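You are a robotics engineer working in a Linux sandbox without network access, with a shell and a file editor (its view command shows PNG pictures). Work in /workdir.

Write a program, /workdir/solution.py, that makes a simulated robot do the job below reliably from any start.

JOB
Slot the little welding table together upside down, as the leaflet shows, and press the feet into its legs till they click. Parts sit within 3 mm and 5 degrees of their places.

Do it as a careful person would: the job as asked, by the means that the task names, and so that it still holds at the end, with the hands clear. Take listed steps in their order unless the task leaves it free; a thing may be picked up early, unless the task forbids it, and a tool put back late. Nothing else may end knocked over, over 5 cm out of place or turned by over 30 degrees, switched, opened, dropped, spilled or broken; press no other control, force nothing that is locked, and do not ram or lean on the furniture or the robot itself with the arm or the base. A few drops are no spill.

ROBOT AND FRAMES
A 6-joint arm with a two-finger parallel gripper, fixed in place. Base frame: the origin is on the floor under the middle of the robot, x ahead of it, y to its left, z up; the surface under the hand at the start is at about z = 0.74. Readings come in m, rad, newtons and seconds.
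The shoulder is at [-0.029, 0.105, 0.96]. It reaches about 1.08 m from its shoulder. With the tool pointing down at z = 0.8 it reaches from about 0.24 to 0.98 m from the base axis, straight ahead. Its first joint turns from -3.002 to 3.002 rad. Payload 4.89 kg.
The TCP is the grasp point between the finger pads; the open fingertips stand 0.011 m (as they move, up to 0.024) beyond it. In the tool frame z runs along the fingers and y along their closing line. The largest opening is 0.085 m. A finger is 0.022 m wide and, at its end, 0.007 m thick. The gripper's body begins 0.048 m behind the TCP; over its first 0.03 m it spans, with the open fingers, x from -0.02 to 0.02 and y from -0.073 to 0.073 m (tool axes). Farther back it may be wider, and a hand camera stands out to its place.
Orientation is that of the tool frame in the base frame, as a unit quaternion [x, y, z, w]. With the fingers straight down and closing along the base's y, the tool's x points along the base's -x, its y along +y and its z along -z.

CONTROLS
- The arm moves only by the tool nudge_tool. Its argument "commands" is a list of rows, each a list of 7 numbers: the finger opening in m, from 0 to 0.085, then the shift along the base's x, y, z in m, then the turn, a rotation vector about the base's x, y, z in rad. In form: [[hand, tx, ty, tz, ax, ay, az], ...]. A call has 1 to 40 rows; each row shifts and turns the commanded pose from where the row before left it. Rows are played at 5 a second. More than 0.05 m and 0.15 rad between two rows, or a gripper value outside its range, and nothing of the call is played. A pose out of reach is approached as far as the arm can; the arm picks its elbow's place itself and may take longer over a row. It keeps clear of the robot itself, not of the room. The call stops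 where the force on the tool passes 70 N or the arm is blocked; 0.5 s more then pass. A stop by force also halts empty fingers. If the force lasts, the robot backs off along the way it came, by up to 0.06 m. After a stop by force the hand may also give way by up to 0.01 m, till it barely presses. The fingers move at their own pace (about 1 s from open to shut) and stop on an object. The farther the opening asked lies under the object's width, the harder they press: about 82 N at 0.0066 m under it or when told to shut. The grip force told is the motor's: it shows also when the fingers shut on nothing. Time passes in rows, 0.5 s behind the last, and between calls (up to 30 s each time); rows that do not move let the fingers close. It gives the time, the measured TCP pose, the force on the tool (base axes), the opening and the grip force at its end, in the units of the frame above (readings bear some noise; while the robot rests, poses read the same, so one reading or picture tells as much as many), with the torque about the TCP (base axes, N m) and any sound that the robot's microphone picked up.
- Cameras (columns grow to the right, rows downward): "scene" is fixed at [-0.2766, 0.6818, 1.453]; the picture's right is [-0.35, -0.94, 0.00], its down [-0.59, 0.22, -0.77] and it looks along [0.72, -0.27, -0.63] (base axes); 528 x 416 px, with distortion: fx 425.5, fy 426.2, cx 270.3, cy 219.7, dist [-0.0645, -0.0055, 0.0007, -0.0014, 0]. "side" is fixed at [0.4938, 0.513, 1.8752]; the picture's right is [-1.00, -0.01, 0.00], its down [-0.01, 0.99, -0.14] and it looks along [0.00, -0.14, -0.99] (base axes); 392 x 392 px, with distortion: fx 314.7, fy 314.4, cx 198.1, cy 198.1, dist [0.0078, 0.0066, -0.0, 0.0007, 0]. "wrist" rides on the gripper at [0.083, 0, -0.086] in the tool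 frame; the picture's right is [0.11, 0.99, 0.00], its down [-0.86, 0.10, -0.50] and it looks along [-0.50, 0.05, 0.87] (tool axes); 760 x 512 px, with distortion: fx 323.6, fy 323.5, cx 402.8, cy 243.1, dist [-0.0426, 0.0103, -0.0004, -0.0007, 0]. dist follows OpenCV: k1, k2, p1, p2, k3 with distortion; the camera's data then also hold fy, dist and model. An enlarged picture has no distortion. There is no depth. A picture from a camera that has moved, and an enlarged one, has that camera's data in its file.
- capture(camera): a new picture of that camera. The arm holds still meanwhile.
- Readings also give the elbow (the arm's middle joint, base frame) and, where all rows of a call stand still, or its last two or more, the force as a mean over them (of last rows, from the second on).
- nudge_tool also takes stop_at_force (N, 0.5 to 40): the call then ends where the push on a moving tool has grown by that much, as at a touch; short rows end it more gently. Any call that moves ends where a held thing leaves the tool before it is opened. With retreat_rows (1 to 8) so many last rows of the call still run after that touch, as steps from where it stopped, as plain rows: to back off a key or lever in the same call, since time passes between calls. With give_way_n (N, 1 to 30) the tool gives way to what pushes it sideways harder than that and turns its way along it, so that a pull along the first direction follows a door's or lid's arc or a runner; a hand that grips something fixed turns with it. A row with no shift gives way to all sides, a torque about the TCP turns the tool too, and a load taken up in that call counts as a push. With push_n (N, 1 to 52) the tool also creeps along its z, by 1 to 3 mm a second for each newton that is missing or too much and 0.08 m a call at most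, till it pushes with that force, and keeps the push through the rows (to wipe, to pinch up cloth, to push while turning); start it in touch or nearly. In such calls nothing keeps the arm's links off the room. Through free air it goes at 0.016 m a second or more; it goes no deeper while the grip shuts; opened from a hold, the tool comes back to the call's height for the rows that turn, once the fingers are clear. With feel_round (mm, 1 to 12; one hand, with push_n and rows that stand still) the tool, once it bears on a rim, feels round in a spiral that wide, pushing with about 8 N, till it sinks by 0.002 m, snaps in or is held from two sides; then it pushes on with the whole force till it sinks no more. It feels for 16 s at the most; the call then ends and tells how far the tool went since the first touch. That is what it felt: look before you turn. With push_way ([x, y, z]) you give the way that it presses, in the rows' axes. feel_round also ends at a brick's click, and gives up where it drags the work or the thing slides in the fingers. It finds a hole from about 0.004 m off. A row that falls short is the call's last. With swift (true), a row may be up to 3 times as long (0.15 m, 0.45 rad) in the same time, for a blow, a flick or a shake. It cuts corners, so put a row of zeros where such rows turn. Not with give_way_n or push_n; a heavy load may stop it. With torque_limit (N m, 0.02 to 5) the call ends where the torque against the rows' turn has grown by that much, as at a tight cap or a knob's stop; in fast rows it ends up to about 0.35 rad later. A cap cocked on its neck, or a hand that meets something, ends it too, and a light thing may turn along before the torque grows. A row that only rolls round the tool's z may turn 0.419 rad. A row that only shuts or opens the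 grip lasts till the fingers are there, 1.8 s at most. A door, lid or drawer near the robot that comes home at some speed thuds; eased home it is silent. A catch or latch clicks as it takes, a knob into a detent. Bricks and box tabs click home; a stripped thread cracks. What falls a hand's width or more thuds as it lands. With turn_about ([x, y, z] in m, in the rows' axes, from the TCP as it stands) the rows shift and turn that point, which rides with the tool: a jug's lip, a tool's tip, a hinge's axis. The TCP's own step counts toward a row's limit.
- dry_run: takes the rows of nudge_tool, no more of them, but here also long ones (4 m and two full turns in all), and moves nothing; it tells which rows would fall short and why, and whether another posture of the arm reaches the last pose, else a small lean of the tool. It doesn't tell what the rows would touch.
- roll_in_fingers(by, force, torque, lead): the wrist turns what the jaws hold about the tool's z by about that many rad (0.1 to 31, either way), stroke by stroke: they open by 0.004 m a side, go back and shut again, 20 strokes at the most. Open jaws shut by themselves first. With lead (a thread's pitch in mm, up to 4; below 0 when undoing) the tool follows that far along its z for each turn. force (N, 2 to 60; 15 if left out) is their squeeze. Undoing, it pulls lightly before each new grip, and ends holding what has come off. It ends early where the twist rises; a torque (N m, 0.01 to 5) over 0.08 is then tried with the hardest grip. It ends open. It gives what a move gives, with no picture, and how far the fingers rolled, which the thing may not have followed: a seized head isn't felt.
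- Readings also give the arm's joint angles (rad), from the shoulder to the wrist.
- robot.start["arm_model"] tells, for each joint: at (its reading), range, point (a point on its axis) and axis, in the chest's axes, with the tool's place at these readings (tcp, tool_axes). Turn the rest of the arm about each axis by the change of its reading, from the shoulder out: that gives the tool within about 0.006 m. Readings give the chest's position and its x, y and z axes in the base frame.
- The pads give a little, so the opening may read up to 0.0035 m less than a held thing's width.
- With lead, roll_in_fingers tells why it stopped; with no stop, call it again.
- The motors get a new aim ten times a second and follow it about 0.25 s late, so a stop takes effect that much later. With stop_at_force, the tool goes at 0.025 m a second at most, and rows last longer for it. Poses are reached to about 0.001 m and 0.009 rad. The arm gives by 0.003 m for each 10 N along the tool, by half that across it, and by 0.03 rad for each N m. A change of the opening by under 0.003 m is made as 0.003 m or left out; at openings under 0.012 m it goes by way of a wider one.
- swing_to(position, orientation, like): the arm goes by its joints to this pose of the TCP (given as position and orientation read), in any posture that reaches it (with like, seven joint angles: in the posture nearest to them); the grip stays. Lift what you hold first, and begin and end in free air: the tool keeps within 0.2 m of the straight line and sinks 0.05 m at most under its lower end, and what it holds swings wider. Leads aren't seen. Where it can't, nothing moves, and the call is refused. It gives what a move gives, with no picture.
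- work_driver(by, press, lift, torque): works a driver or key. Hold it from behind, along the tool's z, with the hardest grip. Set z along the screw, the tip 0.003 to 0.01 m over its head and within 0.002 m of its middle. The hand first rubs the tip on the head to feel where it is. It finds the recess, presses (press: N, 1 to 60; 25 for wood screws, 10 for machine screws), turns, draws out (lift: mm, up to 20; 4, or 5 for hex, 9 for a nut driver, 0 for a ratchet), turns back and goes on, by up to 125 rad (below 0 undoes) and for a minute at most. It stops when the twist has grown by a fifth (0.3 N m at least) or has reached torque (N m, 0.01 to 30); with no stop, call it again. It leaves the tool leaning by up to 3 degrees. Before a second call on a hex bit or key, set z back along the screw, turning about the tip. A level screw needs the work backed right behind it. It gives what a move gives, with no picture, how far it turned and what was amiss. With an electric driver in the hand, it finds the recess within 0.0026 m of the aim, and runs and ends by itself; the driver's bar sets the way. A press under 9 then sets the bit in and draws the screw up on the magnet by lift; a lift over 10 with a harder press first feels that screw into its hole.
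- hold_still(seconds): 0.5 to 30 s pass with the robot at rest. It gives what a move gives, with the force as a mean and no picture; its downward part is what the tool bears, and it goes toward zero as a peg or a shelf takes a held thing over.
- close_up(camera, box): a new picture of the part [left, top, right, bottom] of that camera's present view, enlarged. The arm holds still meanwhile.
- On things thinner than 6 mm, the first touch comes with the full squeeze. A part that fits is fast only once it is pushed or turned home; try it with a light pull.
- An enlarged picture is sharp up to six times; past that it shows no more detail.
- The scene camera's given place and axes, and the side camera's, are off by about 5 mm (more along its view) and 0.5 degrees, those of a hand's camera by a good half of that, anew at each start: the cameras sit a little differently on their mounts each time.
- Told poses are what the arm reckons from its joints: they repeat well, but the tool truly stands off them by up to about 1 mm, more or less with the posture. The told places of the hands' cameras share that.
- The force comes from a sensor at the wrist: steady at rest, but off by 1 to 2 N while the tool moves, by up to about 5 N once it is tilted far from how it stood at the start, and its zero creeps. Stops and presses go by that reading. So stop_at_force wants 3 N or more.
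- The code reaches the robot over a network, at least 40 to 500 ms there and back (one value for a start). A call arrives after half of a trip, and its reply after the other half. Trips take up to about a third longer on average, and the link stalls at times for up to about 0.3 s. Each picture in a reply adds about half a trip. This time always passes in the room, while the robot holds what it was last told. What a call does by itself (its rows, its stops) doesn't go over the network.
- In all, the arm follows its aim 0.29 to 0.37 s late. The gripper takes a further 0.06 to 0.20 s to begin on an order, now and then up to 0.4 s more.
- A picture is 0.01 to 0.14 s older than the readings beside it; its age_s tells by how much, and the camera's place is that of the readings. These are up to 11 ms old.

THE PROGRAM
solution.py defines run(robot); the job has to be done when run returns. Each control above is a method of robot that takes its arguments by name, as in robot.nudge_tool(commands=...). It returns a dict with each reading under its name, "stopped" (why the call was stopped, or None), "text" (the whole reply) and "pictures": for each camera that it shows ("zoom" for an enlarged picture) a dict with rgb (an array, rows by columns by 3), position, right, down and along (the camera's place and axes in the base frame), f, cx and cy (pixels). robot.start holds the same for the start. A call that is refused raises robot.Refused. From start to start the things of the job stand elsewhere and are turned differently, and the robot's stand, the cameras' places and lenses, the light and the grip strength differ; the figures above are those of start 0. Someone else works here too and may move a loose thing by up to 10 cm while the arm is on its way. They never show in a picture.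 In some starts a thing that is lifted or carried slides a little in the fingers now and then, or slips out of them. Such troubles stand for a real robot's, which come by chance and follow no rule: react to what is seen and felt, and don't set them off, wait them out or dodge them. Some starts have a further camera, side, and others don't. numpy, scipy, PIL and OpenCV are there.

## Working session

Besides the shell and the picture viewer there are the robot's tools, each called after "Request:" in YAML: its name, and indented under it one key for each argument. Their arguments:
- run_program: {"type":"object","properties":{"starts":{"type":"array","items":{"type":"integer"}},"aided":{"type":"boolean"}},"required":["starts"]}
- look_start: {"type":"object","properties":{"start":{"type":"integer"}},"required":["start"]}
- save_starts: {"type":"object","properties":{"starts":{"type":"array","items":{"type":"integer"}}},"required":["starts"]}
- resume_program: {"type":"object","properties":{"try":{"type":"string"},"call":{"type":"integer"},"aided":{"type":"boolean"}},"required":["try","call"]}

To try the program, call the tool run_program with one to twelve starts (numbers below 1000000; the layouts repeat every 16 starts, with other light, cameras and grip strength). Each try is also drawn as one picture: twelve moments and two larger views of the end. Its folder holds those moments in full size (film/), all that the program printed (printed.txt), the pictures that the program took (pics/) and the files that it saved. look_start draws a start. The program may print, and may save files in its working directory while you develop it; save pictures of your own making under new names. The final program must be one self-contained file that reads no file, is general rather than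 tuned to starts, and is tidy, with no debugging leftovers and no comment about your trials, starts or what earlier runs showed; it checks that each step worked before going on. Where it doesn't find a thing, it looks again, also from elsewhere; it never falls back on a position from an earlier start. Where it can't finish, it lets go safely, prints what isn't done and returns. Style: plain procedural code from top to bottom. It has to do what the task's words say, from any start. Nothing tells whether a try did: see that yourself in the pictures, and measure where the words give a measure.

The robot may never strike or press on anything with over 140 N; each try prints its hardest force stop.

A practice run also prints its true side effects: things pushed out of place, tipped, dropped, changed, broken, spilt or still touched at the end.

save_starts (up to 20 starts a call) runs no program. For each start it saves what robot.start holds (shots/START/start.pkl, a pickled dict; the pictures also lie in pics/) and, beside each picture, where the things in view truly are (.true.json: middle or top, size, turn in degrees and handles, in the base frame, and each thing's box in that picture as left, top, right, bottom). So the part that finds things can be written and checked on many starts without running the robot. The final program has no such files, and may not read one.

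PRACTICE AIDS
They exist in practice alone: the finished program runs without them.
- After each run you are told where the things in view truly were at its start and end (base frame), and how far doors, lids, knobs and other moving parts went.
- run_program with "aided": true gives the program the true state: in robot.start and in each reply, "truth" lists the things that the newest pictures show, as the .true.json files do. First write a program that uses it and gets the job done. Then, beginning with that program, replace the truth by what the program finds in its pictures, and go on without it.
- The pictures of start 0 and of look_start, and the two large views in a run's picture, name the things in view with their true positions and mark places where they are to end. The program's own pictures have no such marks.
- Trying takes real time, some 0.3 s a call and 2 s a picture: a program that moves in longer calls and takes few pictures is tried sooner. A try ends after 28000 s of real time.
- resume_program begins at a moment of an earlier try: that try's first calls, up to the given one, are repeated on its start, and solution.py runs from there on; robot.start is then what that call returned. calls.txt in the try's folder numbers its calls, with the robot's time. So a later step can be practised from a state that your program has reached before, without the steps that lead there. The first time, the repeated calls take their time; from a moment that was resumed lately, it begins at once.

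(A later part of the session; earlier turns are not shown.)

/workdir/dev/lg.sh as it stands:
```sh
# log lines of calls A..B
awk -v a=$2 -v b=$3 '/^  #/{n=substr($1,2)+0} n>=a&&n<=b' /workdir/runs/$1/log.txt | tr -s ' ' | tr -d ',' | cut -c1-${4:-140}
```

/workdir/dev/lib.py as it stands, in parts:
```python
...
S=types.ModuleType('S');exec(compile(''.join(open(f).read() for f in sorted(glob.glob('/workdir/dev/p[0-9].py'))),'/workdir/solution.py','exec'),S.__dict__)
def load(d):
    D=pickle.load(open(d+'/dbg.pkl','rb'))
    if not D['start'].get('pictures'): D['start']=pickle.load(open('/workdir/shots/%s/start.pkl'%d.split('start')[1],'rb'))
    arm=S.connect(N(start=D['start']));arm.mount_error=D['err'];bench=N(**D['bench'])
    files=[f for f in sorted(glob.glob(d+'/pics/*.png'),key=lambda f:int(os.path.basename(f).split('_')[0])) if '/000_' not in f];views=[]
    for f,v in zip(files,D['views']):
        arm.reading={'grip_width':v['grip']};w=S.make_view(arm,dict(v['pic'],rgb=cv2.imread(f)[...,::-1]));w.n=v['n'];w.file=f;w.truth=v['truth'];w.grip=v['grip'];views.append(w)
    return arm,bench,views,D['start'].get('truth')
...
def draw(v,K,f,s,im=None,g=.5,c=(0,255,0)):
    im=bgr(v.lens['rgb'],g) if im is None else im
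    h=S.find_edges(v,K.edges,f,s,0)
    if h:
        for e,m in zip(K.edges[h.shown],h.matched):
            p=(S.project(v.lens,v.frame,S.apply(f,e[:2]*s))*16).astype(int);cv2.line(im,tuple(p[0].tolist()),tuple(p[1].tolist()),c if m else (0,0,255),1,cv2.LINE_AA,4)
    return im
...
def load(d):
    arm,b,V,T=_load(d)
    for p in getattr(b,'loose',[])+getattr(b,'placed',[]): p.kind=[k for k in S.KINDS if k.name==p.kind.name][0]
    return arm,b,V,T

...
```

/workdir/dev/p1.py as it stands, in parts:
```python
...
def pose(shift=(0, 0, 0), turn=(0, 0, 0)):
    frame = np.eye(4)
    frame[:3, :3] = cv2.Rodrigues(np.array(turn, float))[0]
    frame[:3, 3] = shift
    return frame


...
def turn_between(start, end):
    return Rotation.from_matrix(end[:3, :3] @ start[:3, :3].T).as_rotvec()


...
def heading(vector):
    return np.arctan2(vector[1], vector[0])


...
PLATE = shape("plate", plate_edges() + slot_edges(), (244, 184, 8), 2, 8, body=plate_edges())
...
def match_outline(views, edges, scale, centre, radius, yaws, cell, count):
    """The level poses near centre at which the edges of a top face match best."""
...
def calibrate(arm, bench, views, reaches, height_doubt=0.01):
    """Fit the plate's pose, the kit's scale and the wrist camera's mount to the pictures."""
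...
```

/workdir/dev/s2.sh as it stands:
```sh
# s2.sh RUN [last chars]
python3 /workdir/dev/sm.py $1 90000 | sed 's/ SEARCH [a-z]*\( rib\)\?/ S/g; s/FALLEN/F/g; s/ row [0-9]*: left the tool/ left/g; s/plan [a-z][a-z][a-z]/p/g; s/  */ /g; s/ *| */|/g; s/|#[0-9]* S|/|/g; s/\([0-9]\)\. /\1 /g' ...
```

Request:
run_program:
  starts: [340,341,342,343,344,345,346,347,348,349,350,351]
  aided: true

```text
start 340: the program ran to its end; ended at 924 s after 421 calls; force stops 0; side effects: none; picture: runs/040_start340/film.png
truly, at the start (base frame, m): long rib middle [0.196, 0.73, 0.774], turned -47.0 degrees; cross rib middle [0.596, 0.391, 0.777], turned -47.0 degrees; table leg middle [0.223, 0.927, 0.803], turned -57.0 degrees; long rib middle [0.225, 0.757, 0.774], turned -47.0 degrees; cross rib middle [0.623, 0.362, 0.777], turned -47.0 degrees; table leg middle [0.473, 0.929, 0.803], turned -49.0 degrees; long rib middle [0.254, 0.784, 0.774], turned -47.0 degrees; cross rib middle [0.65, 0.334, 0.777], turned -47.0 degrees; table leg middle [0.335, 0.82, 0.803], turned -51.0 degrees; long rib middle [0.282, 0.811, 0.774], turned -47.0 degrees; cross rib middle [0.677, 0.305, 0.777], turned -47.0 degrees; table leg middle [0.53, 0.745, 0.803], turned -32.0 degrees; rubber foot middle [0.824, 0.341, 0.76], turned -166.0 degrees; rubber foot middle [0.615, 0.455, 0.76], turned 96.0 degrees; rubber foot middle [0.667, 0.602, 0.76], turned -115.0 degrees; rubber foot middle [0.46, 0.381, 0.76], turned -51.0 degrees
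truly, at the end (base frame, m): long rib middle [0.397, 0.559, 0.769], turned -99.0 degrees; cross rib middle [0.454, 0.626, 0.773], turned -99.0 degrees; table leg middle [0.516, 0.631, 0.811], turned -9.0 degrees; long rib middle [0.368, 0.564, 0.769], turned -99.0 degrees; cross rib middle [0.459, 0.655, 0.773], turned -99.0 degrees; table leg middle [0.397, 0.65, 0.811], turned -9.0 degrees; long rib middle [0.486, 0.545, 0.769], turned -99.0 degrees; cross rib middle [0.43, 0.478, 0.773], turned -99.0 degrees; table leg middle [0.369, 0.474, 0.811], turned -9.0 degrees; long rib middle [0.516, 0.54, 0.769], turned -99.0 degrees; cross rib middle [0.425, 0.449, 0.773], turned -99.0 degrees; table leg middle [0.487, 0.454, 0.811], turned -99.0 degrees; rubber foot middle [0.369, 0.474, 0.868], turned -92.0 degrees; rubber foot middle [0.397, 0.65, 0.868], turned 56.0 degrees; rubber foot middle [0.487, 0.454, 0.868], turned -154.0 degrees; rubber foot middle [0.516, 0.631, 0.868], turned -7.0 degrees

start 341: the program ran to its end; ended at 1156 s after 488 calls; force stops 0; side effects: none; picture: runs/040_start341/film.png
truly, at the start (base frame, m): long rib middle [0.071, 0.681, 0.76], turned -40.0 degrees; cross rib middle [0.509, 0.394, 0.763], turned -40.0 degrees; table leg middle [0.169, 0.957, 0.79], turned -55.0 degrees; long rib middle [0.097, 0.712, 0.76], turned -40.0 degrees; cross rib middle [0.54, 0.368, 0.763], turned -40.0 degrees; table leg middle [0.239, 0.867, 0.79], turned -65.0 degrees; long rib middle [0.123, 0.742, 0.76], turned -40.0 degrees; cross rib middle [0.571, 0.342, 0.763], turned -40.0 degrees; table leg middle [0.371, 0.771, 0.79], turned -44.0 degrees; long rib middle [0.149, 0.773, 0.76], turned -40.0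 degrees; cross rib middle [0.602, 0.317, 0.763], turned -40.0 degrees; table leg middle [0.318, 0.753, 0.79], turned -39.0 degrees; rubber foot middle [0.634, 0.582, 0.746], turned -156.0 degrees; rubber foot middle [0.598, 0.198, 0.746], turned -37.0 degrees; rubber foot middle [0.776, 0.358, 0.746], turned 147.0 degrees; rubber foot middle [0.603, 0.487, 0.746], turned -82.0 degrees
truly, at the end (base frame, m): long rib middle [0.382, 0.584, 0.755], turned -175.0 degrees; cross rib middle [0.462, 0.544, 0.758], turned 5.0 degrees; table leg middle [0.29, 0.592, 0.798], turned 5.0 degrees; long rib middle [0.392, 0.461, 0.755], turned -175.0 degrees; cross rib middle [0.493, 0.547, 0.758], turned 5.0 degrees; table leg middle [0.473, 0.607, 0.798], turned -175.0 degrees; long rib middle [0.38, 0.614, 0.755], turned -175.0 degrees; cross rib middle [0.31, 0.532, 0.758], turned 5.0 degrees; table leg middle [0.3, 0.47, 0.798], turned -85.0 degrees; long rib middle [0.39, 0.492, 0.755], turned -175.0 degrees; cross rib middle [0.279, 0.529, 0.758], turned 5.0 degrees; table leg middle [0.483, 0.484, 0.798], turned -85.0 degrees; rubber foot middle [0.473, 0.607, 0.856], turned 180.0 degrees; rubber foot middle [0.3, 0.47, 0.856], turned -43.0 degrees; rubber foot middle [0.29, 0.592, 0.856], turned -127.0 degrees; rubber foot middle [0.483, 0.484, 0.856], turned -107.0 degrees
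A part slipped out of the fingers.

start 342: the program ran to its end; ended at 981 s after 408 calls; force stops 0; side effects: none; picture: runs/040_start342/film.png
truly, at the start (base frame, m): long rib middle [0.226, 0.58, 0.763], turned -49.0 degrees; cross rib middle [0.613, 0.23, 0.767], turned -49.0 degrees; table leg middle [0.451, 0.824, 0.794], turned -67.0 degrees; long rib middle [0.257, 0.607, 0.763], turned -49.0 degrees; cross rib middle [0.641, 0.199, 0.767], turned -49.0 degrees; table leg middle [0.439, 0.727, 0.794], turned -44.0 degrees; long rib middle [0.288, 0.634, 0.763], turned -49.0 degrees; cross rib middle [0.668, 0.168, 0.767], turned -49.0 degrees; table leg middle [0.384, 0.66, 0.794], turned -73.0 degrees; long rib middle [0.32, 0.661, 0.763], turned -49.0 degrees; cross rib middle [0.686, 0.129, 0.767], turned -48.0 degrees; table leg middle [0.446, 0.625, 0.794], turned -32.0 degrees; rubber foot middle [0.77, 0.269, 0.748], turned -151.0 degrees; rubber foot middle [0.832, 0.019, 0.748], turned 121.0 degrees; rubber foot middle [0.44, 0.243, 0.748], turned 28.0 degrees; rubber foot middle [0.877, 0.402, 0.748], turned 24.0 degrees
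truly, at the end (base frame, m): long rib middle [0.453, 0.398, 0.758], turned 123.0 degrees; cross rib middle [0.45, 0.49, 0.761], turned -57.0 degrees; table leg middle [0.495, 0.538, 0.802], turned -57.0 degrees; long rib middle [0.426, 0.381, 0.758], turned 123.0 degrees; cross rib middle [0.433, 0.517, 0.761], turned -57.0 degrees; table leg middle [0.491, 0.311, 0.802], turned -57.0 degrees; long rib middle [0.533, 0.45, 0.758], turned 123.0 degrees; cross rib middle [0.535, 0.358, 0.761], turned -57.0 degrees; table leg middle [0.598, 0.38, 0.802], turned -57.0 degrees; long rib middle [0.559, 0.467, 0.758], turned 123.0 degrees; cross rib middle [0.552, 0.332, 0.761], turned -57.0 degrees; table leg middle [0.389, 0.469, 0.802], turned -57.0 degrees; rubber foot middle [0.491, 0.311, 0.862], turned -126.0 degrees; rubber foot middle [0.598, 0.38, 0.862], turned 163.0 degrees; rubber foot middle [0.389, 0.469, 0.862], turned 53.0 degrees; rubber foot middle [0.495, 0.538, 0.862], turned -34.0 degrees

start 343: the program ran to its end; ended at 1105 s after 546 calls; force stops 0; side effects: none; picture: runs/040_start343/film.png
truly, at the start (base frame, m): long rib middle [0.241, 0.714, 0.774], turned -49.0 degrees; cross rib middle [0.629, 0.357, 0.777], turned -49.0 degrees; table leg middle [0.314, 0.957, 0.801], turned -89.0 degrees; long rib middle [0.269, 0.739, 0.774], turned -49.0 degrees; cross rib middle [0.654, 0.329, 0.777], turned -49.0 degrees; table leg middle [0.446, 0.848, 0.801], turned -35.0 degrees; long rib middle [0.297, 0.763, 0.774], turned -49.0 degrees; cross rib middle [0.678, 0.301, 0.777], turned -49.0 degrees; table leg middle [0.501, 0.805, 0.801], turned -89.0 degrees; long rib middle [0.325, 0.788, 0.774], turned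 -49.0 degrees; cross rib middle [0.703, 0.273, 0.777], turned -49.0 degrees; table leg middle [0.384, 0.635, 0.801], turned -64.0 degrees; rubber foot middle [0.726, 0.509, 0.761], turned 89.0 degrees; rubber foot middle [0.467, 0.333, 0.761], turned -66.0 degrees; rubber foot middle [0.627, 0.14, 0.761], turned -37.0 degrees; rubber foot middle [0.844, 0.268, 0.761], turned 150.0 degrees
truly, at the end (base frame, m): long rib middle [0.535, 0.56, 0.769], turned 157.0 degrees; cross rib middle [0.487, 0.627, 0.772], turned -24.0 degrees; table leg middle [0.498, 0.685, 0.809], turned -113.0 degrees; long rib middle [0.524, 0.534, 0.769], turned 157.0 degrees; cross rib middle [0.461, 0.638, 0.772], turned -24.0 degrees; table leg middle [0.452, 0.581, 0.809], turned -23.0 degrees; long rib middle [0.569, 0.638, 0.769], turned 157.0 degrees; cross rib middle [0.617, 0.571, 0.772], turned -23.0 degrees; table leg middle [0.653, 0.618, 0.809], turned -113.0 degrees; long rib middle [0.581, 0.664, 0.769], turned 157.0 degrees; cross rib middle [0.643, 0.56, 0.772], turned -23.0 degrees; table leg middle [0.608, 0.513, 0.809], turned -24.0 degrees; rubber foot middle [0.608, 0.513, 0.862], turned 122.0 degrees; rubber foot middle [0.452, 0.581, 0.862], turned -30.0 degrees; rubber foot middle [0.653, 0.618, 0.862], turned 31.0 degrees; rubber foot middle [0.498, 0.685, 0.862], turned -148.0 degrees

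start 344: the program ran to its end; ended at 969 s after 439 calls; force stops 0; side effects: none; picture: runs/040_start344/film.png
truly, at the start (base frame, m): long rib middle [0.262, 0.612, 0.771], turned -46.0 degrees; cross rib middle [0.663, 0.275, 0.775], turned -46.0 degrees; table leg middle [0.48, 0.833, 0.8], turned -38.0 degrees; long rib middle [0.29, 0.639, 0.771], turned -46.0 degrees; cross rib middle [0.69, 0.247, 0.775], turned -46.0 degrees; table leg middle [0.394, 0.774, 0.8], turned -70.0 degrees; long rib middle [0.319, 0.666, 0.771], turned -46.0 degrees; cross rib middle [0.717, 0.218, 0.775], turned -46.0 degrees; table leg middle [0.483, 0.627, 0.8], turned -48.0 degrees; long rib middle [0.347, 0.694, 0.771], turned -46.0 degrees; cross rib middle [0.745, 0.19, 0.775], turned -46.0 degrees; table leg middle [0.612, 0.625, 0.8], turned -93.0 degrees; rubber foot middle [0.503, 0.723, 0.758], turned 157.0 degrees; rubber foot middle [0.512, 0.274, 0.758], turned -154.0 degrees; rubber foot middle [0.773, 0.486, 0.758], turned 153.0 degrees; rubber foot middle [0.744, 0.416, 0.758], turned -2.0 degrees
truly, at the end (base frame, m): long rib middle [0.545, 0.39, 0.766], turned 173.0 degrees; cross rib middle [0.477, 0.444, 0.77], turned -7.0 degrees; table leg middle [0.47, 0.505, 0.808], turned -7.0 degrees; long rib middle [0.542, 0.361, 0.766], turned 173.0 degrees; cross rib middle [0.447, 0.447, 0.77], turned -7.0 degrees; table leg middle [0.455, 0.386, 0.808], turned -97.0 degrees; long rib middle [0.556, 0.48, 0.766], turned 173.0 degrees; cross rib middle [0.625, 0.426, 0.77], turned -7.0 degrees; table leg middle [0.633, 0.365, 0.808], turned -97.0 degrees; long rib middle [0.56, 0.509, 0.766], turned 173.0 degrees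; cross rib middle [0.655, 0.422, 0.77], turned -7.0 degrees; table leg middle [0.648, 0.484, 0.808], turned -97.0 degrees; rubber foot middle [0.648, 0.484, 0.865], turned 107.0 degrees; rubber foot middle [0.455, 0.386, 0.865], turned 173.0 degrees; rubber foot middle [0.633, 0.365, 0.865], turned 125.0 degrees; rubber foot middle [0.47, 0.505, 0.865], turned 87.0 degrees

start 345: the program ran to its end; ended at 1100 s after 479 calls; force stops 0; side effects: none; picture: runs/040_start345/film.png
truly, at the start (base frame, m): long rib middle [0.289, 0.676, 0.759], turned -44.0 degrees; cross rib middle [0.703, 0.349, 0.762], turned -44.0 degrees; table leg middle [0.399, 0.872, 0.786], turned -68.0 degrees; long rib middle [0.315, 0.702, 0.759], turned -44.0 degrees; cross rib middle [0.722, 0.316, 0.762], turned -45.0 degrees; table leg middle [0.409, 0.81, 0.786], turned -48.0 degrees; long rib middle [0.34, 0.729, 0.759], turned -44.0 degrees; cross rib middle [0.756, 0.298, 0.762], turned -44.0 degrees; table leg middle [0.426, 0.759, 0.786], turned -38.0 degrees; long rib middle [0.366, 0.755, 0.759], turned -44.0 degrees; cross rib middle [0.783, 0.272, 0.762], turned -44.0 degrees; table leg middle [0.452, 0.648, 0.786], turned -80.0 degrees; rubber foot middle [0.817, 0.525, 0.746], turned 32.0 degrees; rubber foot middle [0.447, 0.481, 0.746], turned 29.0 degrees; rubber foot middle [0.757, 0.508, 0.746], turned -88.0 degrees; rubber foot middle [0.927, 0.457, 0.746], turned -81.0 degrees
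truly, at the end (base frame, m): long rib middle [0.54, 0.497, 0.754], turned -57.0 degrees; cross rib middle [0.537, 0.58, 0.757], turned -56.0 degrees; table leg middle [0.482, 0.561, 0.794], turned -56.0 degrees; long rib middle [0.517, 0.482, 0.754], turned -57.0 degrees; cross rib middle [0.521, 0.603, 0.757], turned -57.0 degrees; table leg middle [0.669, 0.481, 0.794], turned -57.0 degrees; long rib middle [0.611, 0.544, 0.754], turned -57.0 degrees; cross rib middle [0.614, 0.462, 0.757], turned -57.0 degrees; table leg middle [0.574, 0.42, 0.794], turned -57.0 degrees; long rib middle [0.634, 0.559, 0.754], turned -57.0 degrees; cross rib middle [0.629, 0.439, 0.757], turned -57.0 degrees; table leg middle [0.576, 0.622, 0.794], turned -57.0 degrees; rubber foot middle [0.576, 0.622, 0.847], turned 43.0 degrees; rubber foot middle [0.574, 0.42, 0.847], turned 15.0 degrees; rubber foot middle [0.669, 0.481, 0.847], turned -111.0 degrees; rubber foot middle [0.482, 0.561, 0.847], turned -66.0 degrees

start 346: the program ran to its end; ended at 1154 s after 510 calls; force stops 0; side effects: none; picture: runs/040_start346/film.png
truly, at the start (base frame, m): long rib middle [0.341, 0.67, 0.763], turned -42.0 degrees; cross rib middle [0.765, 0.368, 0.767], turned -42.0 degrees; table leg middle [0.346, 0.885, 0.794], turned -49.0 degrees; long rib middle [0.369, 0.701, 0.763], turned -42.0 degrees; cross rib middle [0.796, 0.339, 0.767], turned -42.0 degrees; table leg middle [0.457, 0.804, 0.794], turned -24.0 degrees; long rib middle [0.398, 0.732, 0.763], turned -42.0 degrees; cross rib middle [0.827, 0.311, 0.767], turned -42.0 degrees; table leg middle [0.489, 0.761, 0.794], turned -26.0 degrees; long rib middle [0.426, 0.763, 0.763], turned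 -42.0 degrees; cross rib middle [0.858, 0.282, 0.767], turned -42.0 degrees; table leg middle [0.533, 0.75, 0.794], turned -31.0 degrees; rubber foot middle [1.024, 0.359, 0.748], turned -129.0 degrees; rubber foot middle [0.917, 0.404, 0.748], turned 127.0 degrees; rubber foot middle [0.619, 0.394, 0.748], turned 117.0 degrees; rubber foot middle [0.933, 0.235, 0.748], turned -166.0 degrees
truly, at the end (base frame, m): long rib middle [0.62, 0.528, 0.758], turned 129.0 degrees; cross rib middle [0.608, 0.621, 0.762], turned -51.0 degrees; table leg middle [0.548, 0.594, 0.803], turned -51.0 degrees; long rib middle [0.595, 0.508, 0.758], turned 129.0 degrees; cross rib middle [0.588, 0.646, 0.762], turned -51.0 degrees; table leg middle [0.648, 0.675, 0.803], turned -51.0 degrees; long rib middle [0.696, 0.589, 0.758], turned 129.0 degrees; cross rib middle [0.708, 0.496, 0.762], turned -51.0 degrees; table leg middle [0.769, 0.524, 0.803], turned 39.0 degrees; long rib middle [0.721, 0.609, 0.758], turned 129.0 degrees; cross rib middle [0.728, 0.471, 0.762], turned -51.0 degrees; table leg middle [0.668, 0.443, 0.803], turned -51.0 degrees; rubber foot middle [0.548, 0.594, 0.863], turned -101.0 degrees; rubber foot middle [0.648, 0.675, 0.863], turned 150.0 degrees; rubber foot middle [0.668, 0.443, 0.863], turned 73.0 degrees; rubber foot middle [0.769, 0.524, 0.863], turned -132.0 degrees

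start 347: the program ran to its end; ended at 853 s after 417 calls; force stops 0; side effects: none; picture: runs/040_start347/film.png
truly, at the start (base frame, m): long rib middle [0.316, 0.593, 0.759], turned -55.0 degrees; cross rib middle [0.66, 0.199, 0.762], turned -55.0 degrees; table leg middle [0.407, 0.791, 0.788], turned -36.0 degrees; long rib middle [0.349, 0.616, 0.759], turned -55.0 degrees; cross rib middle [0.683, 0.166, 0.762], turned -55.0 degrees; table leg middle [0.444, 0.686, 0.788], turned -65.0 degrees; long rib middle [0.382, 0.639, 0.759], turned -55.0 degrees; cross rib middle [0.706, 0.133, 0.762], turned -55.0 degrees; table leg middle [0.571, 0.699, 0.788], turned -81.0 degrees; long rib middle [0.415, 0.661, 0.759], turned -55.0 degrees; cross rib middle [0.729, 0.1, 0.762], turned -55.0 degrees; table leg middle [0.629, 0.59, 0.788], turned -35.0 degrees; rubber foot middle [0.754, 0.377, 0.745], turned -127.0 degrees; rubber foot middle [0.802, 0.24, 0.745], turned -160.0 degrees; rubber foot middle [0.983, 0.244, 0.745], turned -164.0 degrees; rubber foot middle [0.571, 0.038, 0.745], turned 172.0 degrees
truly, at the end (base frame, m): long rib middle [0.517, 0.392, 0.754], turned -110.0 degrees; cross rib middle [0.587, 0.449, 0.757], turned -110.0 degrees; table leg middle [0.588, 0.271, 0.797], turned -110.0 degrees; long rib middle [0.489, 0.402, 0.754], turned -110.0 degrees; cross rib middle [0.597, 0.477, 0.757], turned -110.0 degrees; table leg middle [0.649, 0.443, 0.797], turned -20.0 degrees; long rib middle [0.604, 0.361, 0.754], turned -110.0 degrees; cross rib middle [0.535, 0.305, 0.757], turned -110.0 degrees; table leg middle [0.534, 0.483, 0.797], turned -20.0 degrees; long rib middle [0.633, 0.351, 0.754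], turned -110.0 degrees; cross rib middle [0.525, 0.277, 0.757], turned -110.0 degrees; table leg middle [0.472, 0.311, 0.797], turned -110.0 degrees; rubber foot middle [0.649, 0.443, 0.854], turned -68.0 degrees; rubber foot middle [0.588, 0.271, 0.854], turned 176.0 degrees; rubber foot middle [0.534, 0.483, 0.854], turned -87.0 degrees; rubber foot middle [0.472, 0.311, 0.854], turned 169.0 degrees

start 348: the program ran to its end; ended at 1108 s after 441 calls; force stops 0; side effects: none; picture: runs/040_start348/film.png
truly, at the start (base frame, m): long rib middle [0.192, 0.631, 0.763], turned -45.0 degrees; cross rib middle [0.605, 0.304, 0.767], turned -45.0 degrees; table leg middle [0.209, 0.856, 0.791], turned -41.0 degrees; long rib middle [0.219, 0.658, 0.763], turned -45.0 degrees; cross rib middle [0.631, 0.277, 0.767], turned -45.0 degrees; table leg middle [0.366, 0.842, 0.791], turned -64.0 degrees; long rib middle [0.246, 0.685, 0.763], turned -45.0 degrees; cross rib middle [0.658, 0.251, 0.767], turned -45.0 degrees; table leg middle [0.357, 0.715, 0.791], turned -2.0 degrees; long rib middle [0.272, 0.712, 0.763], turned -45.0 degrees; cross rib middle [0.685, 0.224, 0.767], turned -45.0 degrees; table leg middle [0.427, 0.674, 0.791], turned 9.0 degrees; rubber foot middle [0.413, 0.312, 0.75], turned -163.0 degrees; rubber foot middle [0.719, 0.421, 0.75], turned -169.0 degrees; rubber foot middle [0.642, 0.406, 0.75], turned 151.0 degrees; rubber foot middle [0.543, 0.289, 0.75], turned -156.0 degrees
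truly, at the end (base frame, m): long rib middle [0.487, 0.497, 0.758], turned 128.0 degrees; cross rib middle [0.477, 0.58, 0.762], turned -52.0 degrees; table leg middle [0.528, 0.419, 0.799], turned -52.0 degrees; long rib middle [0.464, 0.48, 0.758], turned 128.0 degrees; cross rib middle [0.46, 0.603, 0.762], turned -52.0 degrees; table leg middle [0.422, 0.557, 0.799], turned -52.0 degrees; long rib middle [0.556, 0.55, 0.758], turned 128.0 degrees; cross rib middle [0.565, 0.467, 0.762], turned -52.0 degrees; table leg middle [0.621, 0.491, 0.799], turned -52.0 degrees; long rib middle [0.578, 0.568, 0.758], turned 128.0 degrees; cross rib middle [0.583, 0.444, 0.762], turned -52.0 degrees; table leg middle [0.515, 0.627, 0.799], turned 38.0 degrees; rubber foot middle [0.528, 0.419, 0.853], turned -155.0 degrees; rubber foot middle [0.621, 0.491, 0.853], turned -161.0 degrees; rubber foot middle [0.422, 0.557, 0.853], turned 137.0 degrees; rubber foot middle [0.515, 0.627, 0.853], turned -89.0 degrees

start 349: the program ran to its end; ended at 902 s after 414 calls; force stops 0; side effects: none; picture: runs/040_start349/film.png
truly, at the start (base frame, m): long rib middle [0.183, 0.64, 0.77], turned -44.0 degrees; cross rib middle [0.597, 0.322, 0.774], turned -44.0 degrees; table leg middle [0.409, 0.785, 0.801], turned -26.0 degrees; long rib middle [0.212, 0.67, 0.77], turned -44.0 degrees; cross rib middle [0.626, 0.293, 0.774], turned -44.0 degrees; table leg middle [0.242, 0.81, 0.801], turned -91.0 degrees; long rib middle [0.241, 0.699, 0.77], turned -44.0 degrees; cross rib middle [0.656, 0.264, 0.774], turned -44.0 degrees; table leg middle [0.34, 0.733, 0.801], turned -48.0 degrees; long rib middle [0.27, 0.728, 0.77], turned -44.0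 degrees; cross rib middle [0.685, 0.235, 0.774], turned -44.0 degrees; table leg middle [0.387, 0.691, 0.801], turned -5.0 degrees; rubber foot middle [0.329, 0.393, 0.756], turned -133.0 degrees; rubber foot middle [0.574, 0.606, 0.756], turned 78.0 degrees; rubber foot middle [0.88, 0.285, 0.756], turned -64.0 degrees; rubber foot middle [0.433, 0.257, 0.756], turned -19.0 degrees
truly, at the end (base frame, m): long rib middle [0.446, 0.459, 0.765], turned 142.0 degrees; cross rib middle [0.413, 0.544, 0.769], turned -38.0 degrees; table leg middle [0.511, 0.39, 0.809], turned -38.0 degrees; long rib middle [0.427, 0.435, 0.765], turned 142.0 degrees; cross rib middle [0.389, 0.563, 0.769], turned -38.0 degrees; table leg middle [0.587, 0.489, 0.809], turned -128.0 degrees; long rib middle [0.504, 0.534, 0.765], turned 142.0 degrees; cross rib middle [0.537, 0.449, 0.769], turned -38.0 degrees; table leg middle [0.44, 0.603, 0.809], turned -38.0 degrees; long rib middle [0.523, 0.558, 0.765], turned 142.0 degrees; cross rib middle [0.561, 0.43, 0.769], turned -38.0 degrees; table leg middle [0.363, 0.504, 0.809], turned 52.0 degrees; rubber foot middle [0.44, 0.603, 0.868], turned -126.0 degrees; rubber foot middle [0.363, 0.504, 0.868], turned 98.0 degrees; rubber foot middle [0.511, 0.39, 0.868], turned -22.0 degrees; rubber foot middle [0.587, 0.489, 0.868], turned 23.0 degrees

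start 350: the program ran to its end; ended at 1538 s after 611 calls; force stops 0; side effects: none; picture: runs/040_start350/film.png
truly, at the start (base frame, m): long rib middle [0.373, 0.548, 0.767], turned -57.0 degrees; cross rib middle [0.704, 0.14, 0.771], turned -57.0 degrees; table leg middle [0.42, 0.756, 0.796], turned -33.0 degrees; long rib middle [0.406, 0.569, 0.767], turned -57.0 degrees; cross rib middle [0.725, 0.107, 0.771], turned -57.0 degrees; table leg middle [0.594, 0.647, 0.796], turned -37.0 degrees; long rib middle [0.438, 0.59, 0.767], turned -57.0 degrees; cross rib middle [0.741, 0.072, 0.771], turned -58.0 degrees; table leg middle [0.527, 0.613, 0.796], turned -46.0 degrees; long rib middle [0.47, 0.61, 0.767], turned -57.0 degrees; cross rib middle [0.768, 0.031, 0.771], turned -68.0 degrees; table leg middle [0.598, 0.593, 0.796], turned -79.0 degrees; rubber foot middle [0.75, 0.258, 0.754], turned -19.0 degrees; rubber foot middle [1.011, 0.164, 0.754], turned -133.0 degrees; rubber foot middle [0.688, -0.05, 0.754], turned -132.0 degrees; rubber foot middle [0.88, -0.034, 0.754], turned -11.0 degrees
truly, at the end (base frame, m): long rib middle [0.586, 0.311, 0.762], turned -97.0 degrees; cross rib middle [0.639, 0.379, 0.766], turned -97.0 degrees; table leg middle [0.679, 0.213, 0.803], turned -97.0 degrees; long rib middle [0.557, 0.315, 0.762], turned -97.0 degrees; cross rib middle [0.642, 0.408, 0.766], turned -97.0 degrees; table leg middle [0.699, 0.387, 0.803], turned -97.0 degrees; long rib middle [0.674, 0.301, 0.762], turned -97.0 degrees; cross rib middle [0.622, 0.233, 0.766], turned -97.0 degrees; table leg middle [0.562, 0.227, 0.803], turned -97.0 degrees; long rib middle [0.703, 0.297, 0.762], turned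 -97.0 degrees; cross rib middle [0.618, 0.205, 0.766], turned -97.0 degrees; table leg middle [0.583, 0.4, 0.803], turned -97.0 degrees; rubber foot middle [0.699, 0.387, 0.859], turned -27.0 degrees; rubber foot middle [0.583, 0.4, 0.859], turned -139.0 degrees; rubber foot middle [0.679, 0.213, 0.859], turned -135.0 degrees; rubber foot middle [0.562, 0.227, 0.859], turned -1.0 degrees
A part slipped out of the fingers.

start 351: the program ran to its end; ended at 1056 s after 349 calls; force stops 0; side effects: none; picture: runs/040_start351/film.png
truly, at the start (base frame, m): long rib middle [0.225, 0.659, 0.764], turned -46.0 degrees; cross rib middle [0.628, 0.328, 0.768], turned -46.0 degrees; table leg middle [0.227, 0.872, 0.795], turned -73.0 degrees; long rib middle [0.255, 0.688, 0.764], turned -46.0 degrees; cross rib middle [0.657, 0.298, 0.768], turned -46.0 degrees; table leg middle [0.325, 0.824, 0.795], turned -47.0 degrees; long rib middle [0.285, 0.716, 0.764], turned -46.0 degrees; cross rib middle [0.685, 0.268, 0.768], turned -46.0 degrees; table leg middle [0.388, 0.774, 0.795], turned -33.0 degrees; long rib middle [0.315, 0.745, 0.764], turned -46.0 degrees; cross rib middle [0.714, 0.238, 0.768], turned -46.0 degrees; table leg middle [0.444, 0.71, 0.795], turned -40.0 degrees; rubber foot middle [0.41, 0.431, 0.75], turned 166.0 degrees; rubber foot middle [0.475, 0.327, 0.75], turned -11.0 degrees; rubber foot middle [0.567, 0.349, 0.75], turned 7.0 degrees; rubber foot middle [0.743, 0.489, 0.75], turned -118.0 degrees
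truly, at the end (base frame, m): long rib middle [0.225, 0.659, 0.764], turned -46.0 degrees; cross rib middle [0.628, 0.328, 0.768], turned -46.0 degrees; table leg middle [0.227, 0.872, 0.795], turned -73.0 degrees; long rib middle [0.255, 0.688, 0.764], turned -46.0 degrees; cross rib middle [0.657, 0.298, 0.768], turned -46.0 degrees; table leg middle [0.325, 0.824, 0.795], turned -47.0 degrees; long rib middle [0.285, 0.716, 0.764], turned -46.0 degrees; cross rib middle [0.685, 0.268, 0.768], turned -46.0 degrees; table leg middle [0.388, 0.774, 0.795], turned -33.0 degrees; long rib middle [0.315, 0.745, 0.764], turned -46.0 degrees; cross rib middle [0.714, 0.238, 0.768], turned -46.0 degrees; table leg middle [0.444, 0.71, 0.795], turned -40.0 degrees; rubber foot middle [0.41, 0.431, 0.75], turned 166.0 degrees; rubber foot middle [0.475, 0.327, 0.75], turned -11.0 degrees; rubber foot middle [0.567, 0.349, 0.75], turned 7.0 degrees; rubber foot middle [0.743, 0.489, 0.75], turned -118.0 degrees
Stopped: no long rib was found that can be got at.
Not done: long rib, 4 of 4 not fitted.
Not done: cross rib, 4 of 4 not fitted.
Not done: leg, 4 of 4 not fitted.
Not done: foot, 4 of 4 not fitted.
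```

```bash
cd /workdir; grep -v '^  #' runs/040_start351/log.txt | cut -c1-150 | head -30; ls runs/040_start351/pics | head -30 | tr '\n' ' '; sh dev/s2.sh 040 330 | grep -v 351
```

```text
calib 1 1.0 [519.52 523.65 747.99] 133.6757 [ 0.08 -0.1 ] 1.019 [0.05 0.01 0.  ] [ 0.34 -0.93 -0.42]
calib 2 0.9973 [524.02 521.24 746.65] 133.5165 [-0.71  0.27] 1.0356 [-2.01  0.41 -6.62] [-2.3  -3.26  0.76]
calib 3 0.7283 [527.1  523.44 748.77] 133.1976 [-1.39  0.61] 1.0327 [-1.38  4.24 -4.58] [-2.62 -8.73  3.72]
calib 4 0.7323 [526.36 524.26 748.9 ] 133.8462 [-1.89 -1.49] 1.0388 [-1.87  6.84 -8.61] [ 2.23 -2.1  -4.31]
calib 5 0.6435 [526.39 522.72 748.4 ] 133.8017 [-2.23 -1.13] 1.0376 [-3.03  5.58 -8.2 ] [ 2.41 -1.96 -3.36]
FELT True -1.9763 [-0.5, -0.1, 3.1] -1.0
calib 5 0.575 [526.42 522.74 746.42] 133.2981 [ 0.03 -0.17] 1.0369 [-3.13  3.05 -6.72] [-3.29 -3.7   5.32]
SEARCH long rib
WIDER
fallen 0.2824 [299.7   6.3  95.2   0. ]
fallen 0.5466 [-15.9  -3.1  30.1   0. ]
fallen 0.4788 [14.3  1.6 22.2  0. ]
fallen 0.4564 [ 40.8  -1.9 -33.1   0. ]
TROUBLE no long rib was found that can be got at
cpu 217.8748
000_scene.json 000_scene.png 000_side.json 000_side.png 000_wrist.json 000_wrist.png 002_wrist.json 002_wrist.png 005_zoom.json 005_zoom.png 008_zoom.json 008_zoom.png 011_zoom.json 011_zoom.png 014_zoom.json 014_zoom.png 017_wrist.json 017_wrist.png 019_wrist.json 019_wrist.png 022_wrist.json 022_wrist.png 025_zoom.json 025_zoom.png 027_zoom.json 027_zoom.png 030_zoom.json 030_zoom.png 032_zoom.json 032_zoom.png 040_start340 plans 16 grip 85.9 clicks 4|#62 FELT True -1.01 -0.3 -0.5 2.4 -1.0|#285 look leg 0.9 -0.6 -1.0 -2.1|#338 CHECK 0.89 1.22 0.24 0.67 1.1 -0.1 0.2 0.|#338 END 0.68 0.07|#338 END 0.58 0.11|#338 END 0.68 0.13|#420 DONE|#421 FINAL 0.9 0.8 0.8 0 
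040_start341 plans 18 grip 94.1 clicks 4|#40 FELT True -0.64 0.1 -0.4 2.4 -1.0|#74 left|#74 STUCK False|#130 p 0.87 0.0 -73|#146 LEVER True|#401 pushed foo 6.5125|#487 DONE|#488 FINAL 1.4 1.5 0.7 0 
040_start342 plans 16 grip 89.2 clicks 4|#57 FELT True -0.48 -1.5 -0.3 3.1 -1.0|#407 DONE|#408 FINAL 1.4 1.2 0.8 0 
040_start343 plans 16 grip 24.8 clicks 4|#91 FELT True -1.15 -0.8 -0.4 3.0 -1.0|#199 pushed cro 14.1029|#202 REGRIP -0.42|#382 pushed foo 3.7085|#389 NOCLICK -0.8 -1.0 14.9|#435 NOCLICK -0.8 0.3 25.2|#479 NOCLICK -0.9 -1.2 22.6|#524 NOCLICK -0.9 -1.1 23.2|#545 DONE|#546 FINAL 1.9 1.5 1.4 0 
040_start344 plans 16 grip 95.0 clicks 4|#60 FELT True -0.32 -1.8 -0.3 2.9 -1.0|#346 look foo 0.9 -2.2 -0.2 -0.1|#356 CHECK 0.80 -2.55 -0.71 0.23 -0.8 -0.9 0.6 0.|#386 CHECK 0.83 -1.8 0.32 0.95 -0.1 0.7 0.8 0.|#416 CHECK 0.83 -2.08 -1.71 -0.07 -0.7 -1.2 0.4 0.|#438 DONE|#439 FINAL 1.1 1.2 0.8 0 
040_start345 plans 16 grip 85.6 clicks 4|...-0.02 -0.7 -0 -0 0.|#347 pushed foo 8.0545|#352 pushed foo 7.897|#357 pushed foo 8.0255|#362 pushed foo 7.9276|#373 look foo 0.8 -0.0 2.2 0.2|#383 CHECK 0.87 -0.04 2.04 0.93 0.9 2 1 0.|#388 NEWLEG 0.5 0.53 0.84 0.65 0|#415 look foo 0.9 -2.1 0.4 0.2|#425 CHECK 0.88 -1.84 0.23 1.06 -1.2 -0.7 1 0.|#478 DONE|#479 FINAL 1.5 1.2 1.1 0 
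040_start346 plans 16 grip 21.7 clicks 4|#40 FELT True -0.23 0.1 0.2 2.4 -1.0|#58 RIM -0.7 -1.2 7.3|#61 REGRIP 0.38|#71 RIM -2.1 -0.5 11.0|#74 REGRIP -0.15|#258 RIM -2.3 0.0 9.8|#355 pushed foo 2.1689|#368 NOCLICK -3.2 -1.3 36.6|#482 NOCLICK -0.6 -1.0 34.5|#509 DONE|#510 FINAL 1.4 1.9 1.1 0 
040_start347 plans 17 grip 47.4 clicks 4|#44 FELT True -0.03 0.2 0.8 3.8 -1.0|#388 MOVED|#416 DONE|#417 FINAL 1 1.2 0.8 0 
040_start348 plans 16 grip 64.2 clicks 4|#68 FELT True 0.32 0.4 1.1 2.4 -1.0|#182 look cro 0.5 -0.2 -0.2 0.2|#388 CHECK 0.89 -0.24 -1.59 0.07 -1.7 -2.6 -0.6 0.|#438 CHECK 0.88 -1.19 -1.22 -0.73 -2.6 -2.1 -0.8 0.|#440 DONE|#441 FINAL 2.6 2.6 0.8 0 
040_start349 plans 16 grip 93.7 clicks 4|#62 FELT True 0.03 -0.4 -0.4 3.2 -1.0|#282 look leg 0.6 0.2 -1.3 -0.3|#413 DONE|#414 FINAL 0.8 0.5 0.3 0 
040_start350 plans 20 grip 74.1 clicks 4|...0.0 0.1 -0.0|#347 look cro 0.3 -1.2 -0.4 -0.1|#357 F 0.86 -0.4 -0.3 1.4 4.|#368 REGRIP -0.05|#462 CHECK 0.85 1.23 -0.98 0.33 0.9 -1.2 0.7 0.|#462 END 0.68 0.11|#462 END 0.59 0.13|#462 END 0.68 0.09|#472 left|#472 LOST leg 0.15|#487 F 0.86 -0.2 0.5 0.1 90.|#492 END 0.26 0.78|#492 p 0.18 0.89 -19|#610 DONE|#611 FINAL 1.8 2.3 1.8 0 
```

```bash
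cd /workdir; ls dev | tr '\n' ' '; echo; sed -n 1,60p dev/lib.py 2>/dev/null | cut -c1-170; sed -n 1,25p dev/b2.py | cut -c1-170; echo; for d in runs/03[3-8]_* runs/040_*; do grep -h '^calib 5' $d/log.txt 2>/dev/null| head -1 | awk '{printf "%s ", $3}'; done
```

```text
a.png b.png b1.py b2.py bak4_p1.txt bak4_p2.txt bak4_p3.txt bak5_p1.txt bak5_p2.txt bak5_p3.txt bak6_p2.txt bak6_p3.txt base.py clean_032.txt clean_037.txt clean_039.txt ed.py ends.pkl ev.sh f.txt foot.png hook.py leg.png lg.sh lib.py m_lay.png m_scene.png m_side.png m_wrist.png mk.sh mksab.sh mont.py old_p2.txt old_p3.txt p1.py p2.py p3.py plot.py res.py s2.sh sab.py sets sets_foot.pkl sets_leg.pkl sets_rib.pkl sm.py strip.py summ.py summ.txt t1.py t10.py t11.py t12.py t13.py t14.py t15.py t16.py t17.py t18.py t19.py t2.py t20.py t21.py t22.py t23.py t24.py t25.py t26.py t27.py t3.py t4.py t5.py t6.py t7.py t8.py t9.py tl.sh v.py x1.py x2.py x3.py x4.py x5.py 
import pickle,cv2,numpy as np,sys,glob,json,types,os
sys.path.insert(0,'/workdir/dev');from mont import mont
from types import SimpleNamespace as N
np.set_printoptions(precision=2,suppress=True,linewidth=200)
S=types.ModuleType('S');exec(compile(''.join(open(f).read() for f in sorted(glob.glob('/workdir/dev/p[0-9].py'))),'/workdir/solution.py','exec'),S.__dict__)
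def load(d):
    D=pickle.load(open(d+'/dbg.pkl','rb'))
    if not D['start'].get('pictures'): D['start']=pickle.load(open('/workdir/shots/%s/start.pkl'%d.split('start')[1],'rb'))
    arm=S.connect(N(start=D['start']));arm.mount_error=D['err'];bench=N(**D['bench'])
    files=[f for f in sorted(glob.glob(d+'/pics/*.png'),key=lambda f:int(os.path.basename(f).split('_')[0])) if '/000_' not in f];views=[]
    for f,v in zip(files,D['views']):
        arm.reading={'grip_width':v['grip']};w=S.make_view(arm,dict(v['pic'],rgb=cv2.imread(f)[...,::-1]));w.n=v['n'];w.file=f;w.truth=v['truth'];w.grip=v['grip'];views.a
    return arm,bench,views,D['start'].get('truth')
def bgr(im,g=.7): return np.ascontiguousarray((255*(np.clip(im[...,::-1],0,255)/255.)**g).astype(np.uint8))
def draw(v,K,f,s,im=None,g=.5,c=(0,255,0)):
    im=bgr(v.lens['rgb'],g) if im is None else im
    h=S.find_edges(v,K.edges,f,s,0)
    if h:
        for e,m in zip(K.edges[h.shown],h.matched):
            p=(S.project(v.lens,v.frame,S.apply(f,e[:2]*s))*16).astype(int);cv2.line(im,tuple(p[0].tolist()),tuple(p[1].tolist()),c if m else (0,0,255),1,cv2.LINE_AA,4)
    return im
def crop(im,v,p,r):
    c=S.project(v.lens,v.frame,p).astype(int);r=int(r*v.lens['f']/np.linalg.norm(p-v.frame[:3,3]))
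    return cv2.getRectSubPix(im,(2*r,2*r),(float(c[0]),float(c[1])))
_load=load
def load(d):
    arm,b,V,T=_load(d)
    for p in getattr(b,'loose',[])+getattr(b,'placed',[]): p.kind=[k for k in S.KINDS if k.name==p.kind.name][0]
    return arm,b,V,T

S.log=lambda *a:None;S.truth_near=lambda *a:''
def snap(run,n):
    d='/workdir/runs/'+run;D=pickle.load(open(d+'/dbg.pkl','rb'))
    if not D['start'].get('pictures') or 'rgb' not in D['start']['pictures'].get('scene',{}): D['start']=pickle.load(open(sorted(glob.glob('/workdir/runs/*_start'+run.spl
    arm=S.connect(N(start=D['start']));arm.mount_error=D['err'];b=N(**pickle.loads(D['snaps'][max(k for k in D['snaps'] if k<=n)]))
    for p in b.loose+b.placed: p.kind=[k for k in S.KINDS if k.name==p.kind.name][0]
    b.ghosts=getattr(b,'ghosts',[])
    if hasattr(b,'fixtures'): b.leaflet=b.fixtures[1:2];b.racks=b.fixtures[2:]
    files=[f for f in sorted(glob.glob(d+'/pics/*.png'),key=lambda f:int(os.path.basename(f).split('_')[0])) if '/000_' not in f][-len(D['views']):]
    def views(a,z):
        out=[]
        for f,v in zip(files,D['views']):
            if a<=v['n']<=z:
                arm.reading={'grip_width':v['grip']};w=S.make_view(arm,dict(v['pic'],rgb=cv2.imread(f)[...,::-1]));w.n=v['n'];w.truth=v['truth'];out.append(w)
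        return out
    return arm,b,views
"""b2.py rib|leg|oot: find_fallen on the cached sets"""
import os;os.environ['OMP_NUM_THREADS']=os.environ['OPENBLAS_NUM_THREADS']='1'
from lib import *
from multiprocessing import Pool
import time
cv2.setNumThreads(1)
def get(f):
    kind,b,V,c,t,m=pickle.load(open(f,'rb'));K=[k for k in S.KINDS if k.name==kind][0]
    for p in b.loose+b.placed: p.kind=[k for k in S.KINDS if k.name==p.kind.name][0]
    for v in V: v.image=cv2.GaussianBlur(v.lens['rgb'].astype(np.float32),(0,0),.7);v.free=v.free.astype(np.float32)
    b.ghosts=[];return K,b,V,c,t,m
def one(f):
    K,b,V,c,t,m=get(f);p=S.find_fallen(b,V,K,c,.2);name=f[9:-4]
    if not t: return 0,p.merit,m,name
    e=np.linalg.norm(t['centre']-S.middle_of(b,p))*1000;tilt=np.degrees(np.arccos(np.clip(p.frame[2,2],-1,1)))
    return (1 if e<4.5 and abs(tilt-t['tilt'])<8 else 2),p.merit,m,f"{name} e{e:.0f} t{t['tilt']}/{tilt:.0f}"
if __name__=='__main__':
    t0=time.time();R=Pool(2).map(one,sorted(glob.glob(f'sets/{sys.argv[1]}*')),1)
    print('good',' '.join('%.2f(%.2f)'%r[1:3] for r in sorted(R) if r[0]==1).replace('0.','.'))
    print('neg',sum(r[0]==0 for r in R),' '.join('%.2f(%.2f)'%r[1:3]+(' '+r[3] if r[1]>.66 else '') for r in sorted(r for r in R if r[0]==0)[-9:]).replace('0.','.'))
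    print('bad',' | '.join('%.2f(%.2f) %s'%r[1:] for r in R if r[0]==2),round(time.time()-t0),'s')

0.975 0.975 0.9739 0.9772 0.987 0.9804 0.9967 0.9457 0.9989 0.9859 0.9804 0.9957 0.9902 0.975 0.9793 0.9848 0.9957 0.9696 0.9978 0.9587 0.8978 0.9946 0.9587 0.9804 0.9989 0.8957 1.0 0.988 0.9728 0.9739 0.9674 0.9511 0.9804 0.963 0.9837 0.9967 0.975 0.9609 1.0 0.9978 0.9815 0.9696 0.987 0.9902 0.6435 
```

```bash
cd /workdir/dev; cat > t28.py <<'E'
from lib import *
arm,b,V,T=load('/workdir/runs/040_start351')
V=V[:5]
def go(V,reaches):
    arm.mount_error=np.eye(4)
    for v in V: v.frame=v.told.copy()
    b.plate=S.pose((.5195,.5236,.748),(0,0,np.radians(133.67)));b.scale=1.02
    S.calibrate(arm,b,V[:1],(0.006,0.004,0,0));out=[]
    for k in range(2,6):
        V[k-1].frame=V[k-1].told@arm.mount_error
        m=S.match_outline([V[k-1]],S.PLATE.edges,b.scale,b.plate[:3,3],.2,S.heading(b.plate[:3,0])+np.arange(-.04,.041,.01),.001,1)
        r=S.calibrate(arm,b,V[:k],reaches);out.append(f"{m[0][0]:.2f} {(m[0][1]-b.plate)[:2,3]*1000} {r:.2f}")
    print(reaches,out);print('   ',b.plate[:3,3]*1000,b.scale,arm.mount_error[:3,3]*1000,S.turn_between(np.eye(4),arm.mount_error)*1000)
go(V,(0.008,0.005,0.003,0.002,0,0))
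ims=[draw(v,S.PLATE,b.plate,b.scale) for v in V[1:]]
go(V,(0.016,0.012,0.008,0.005,0.003,0.002,0,0))
go(V,(0.008,0.008,0.008,0.005,0.005,0.003,0.002,0,0))
cv2.imwrite('a.png',cv2.resize(np.vstack([np.hstack(ims[:2]),np.hstack(ims[2:])]),None,fx=.7,fy=.7,interpolation=cv2.INTER_AREA))
E
python3 t28.py; sh lg.sh 040_start351 1 15 150 | grep '#'
```

```text
(0.008, 0.005, 0.003, 0.002, 0, 0) ['0.85 [-2.44  1.37] 1.00', '0.91 [-14.04  -6.2 ] 0.73', '0.87 [ 0.72 -0.82] 0.74', '0.91 [-11.02  10.54] 0.64']
    [526.38 522.73 748.4 ] 1.0375164493462345 [-3.01  5.6  -8.16] [ 2.5  -1.96 -3.54]
(0.016, 0.012, 0.008, 0.005, 0.003, 0.002, 0, 0) ['0.85 [-2.43  1.38] 1.00', '0.91 [-3.99 -6.28] 1.00', '0.93 [0.11 0.65] 1.00', '0.91 [-0.96  0.2 ] 1.00']
    [516.88 523.66 746.38] 1.0354491456525237 [ 3.53 -2.24 -8.64] [-3.32  1.38 -2.97]
(0.008, 0.008, 0.008, 0.005, 0.005, 0.003, 0.002, 0, 0) ['0.85 [-2.45  1.37] 1.00', '0.91 [-14.02  -6.2 ] 0.73', '0.87 [ 0.71 -0.81] 0.74', '0.91 [-11.02  10.53] 0.64']
    [526.38 522.72 748.39] 1.0375370675768532 [-3.01  5.59 -8.16] [ 2.48 -1.97 -3.53]
 #1 4.2 17 [0.4123 0.5855 1.1619] [-0.1 0.9 -0.1] [-0.14 -0.02 0.0] 0.0852 0.2 
 #2 picture
 #3 11.7 12 [0.4816 0.4835 0.9406] [-0.9 0.3 -0.5] [0.01 -0.14 -0.05] 0.0852 0.0 
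 #4 picture
 #5 17.3 21 [0.5475 0.4965 0.9437] [-0.3 -0.2 0.6] [0.01 -0.06 0.0] 0.0852 0.0 
 #6 picture
 #7 22.5 18 [0.5484 0.5503 0.9458] [-0.1 -0.2 0.4] [0.03 -0.02 0.0] 0.0852 0.1 
 #8 picture
 #9 27.8 18 [0.4972 0.5421 0.9457] [1.1 0.2 -0.8] [0.0 0.15 0.01] 0.0852 0.0 
 #10 picture
 #11 33.7 21 [0.7665 0.3459 1.1619] [0.2 0.7 -0.5] [-0.09 0.05 -0.01] 0.0852 0.0 
 #12 picture
 #13 38.0 15 [0.5517 0.554 1.0829] [0.2 0.4 -0.5] [-0.07 0.01 0.01] 0.0852 0.0 
 #14 picture
 #15 42.2 14 [0.3195 0.7428 1.1616] [0.0 0.5 -0.1] [-0.07 0.0 0.0] 0.0852 0.0 
```

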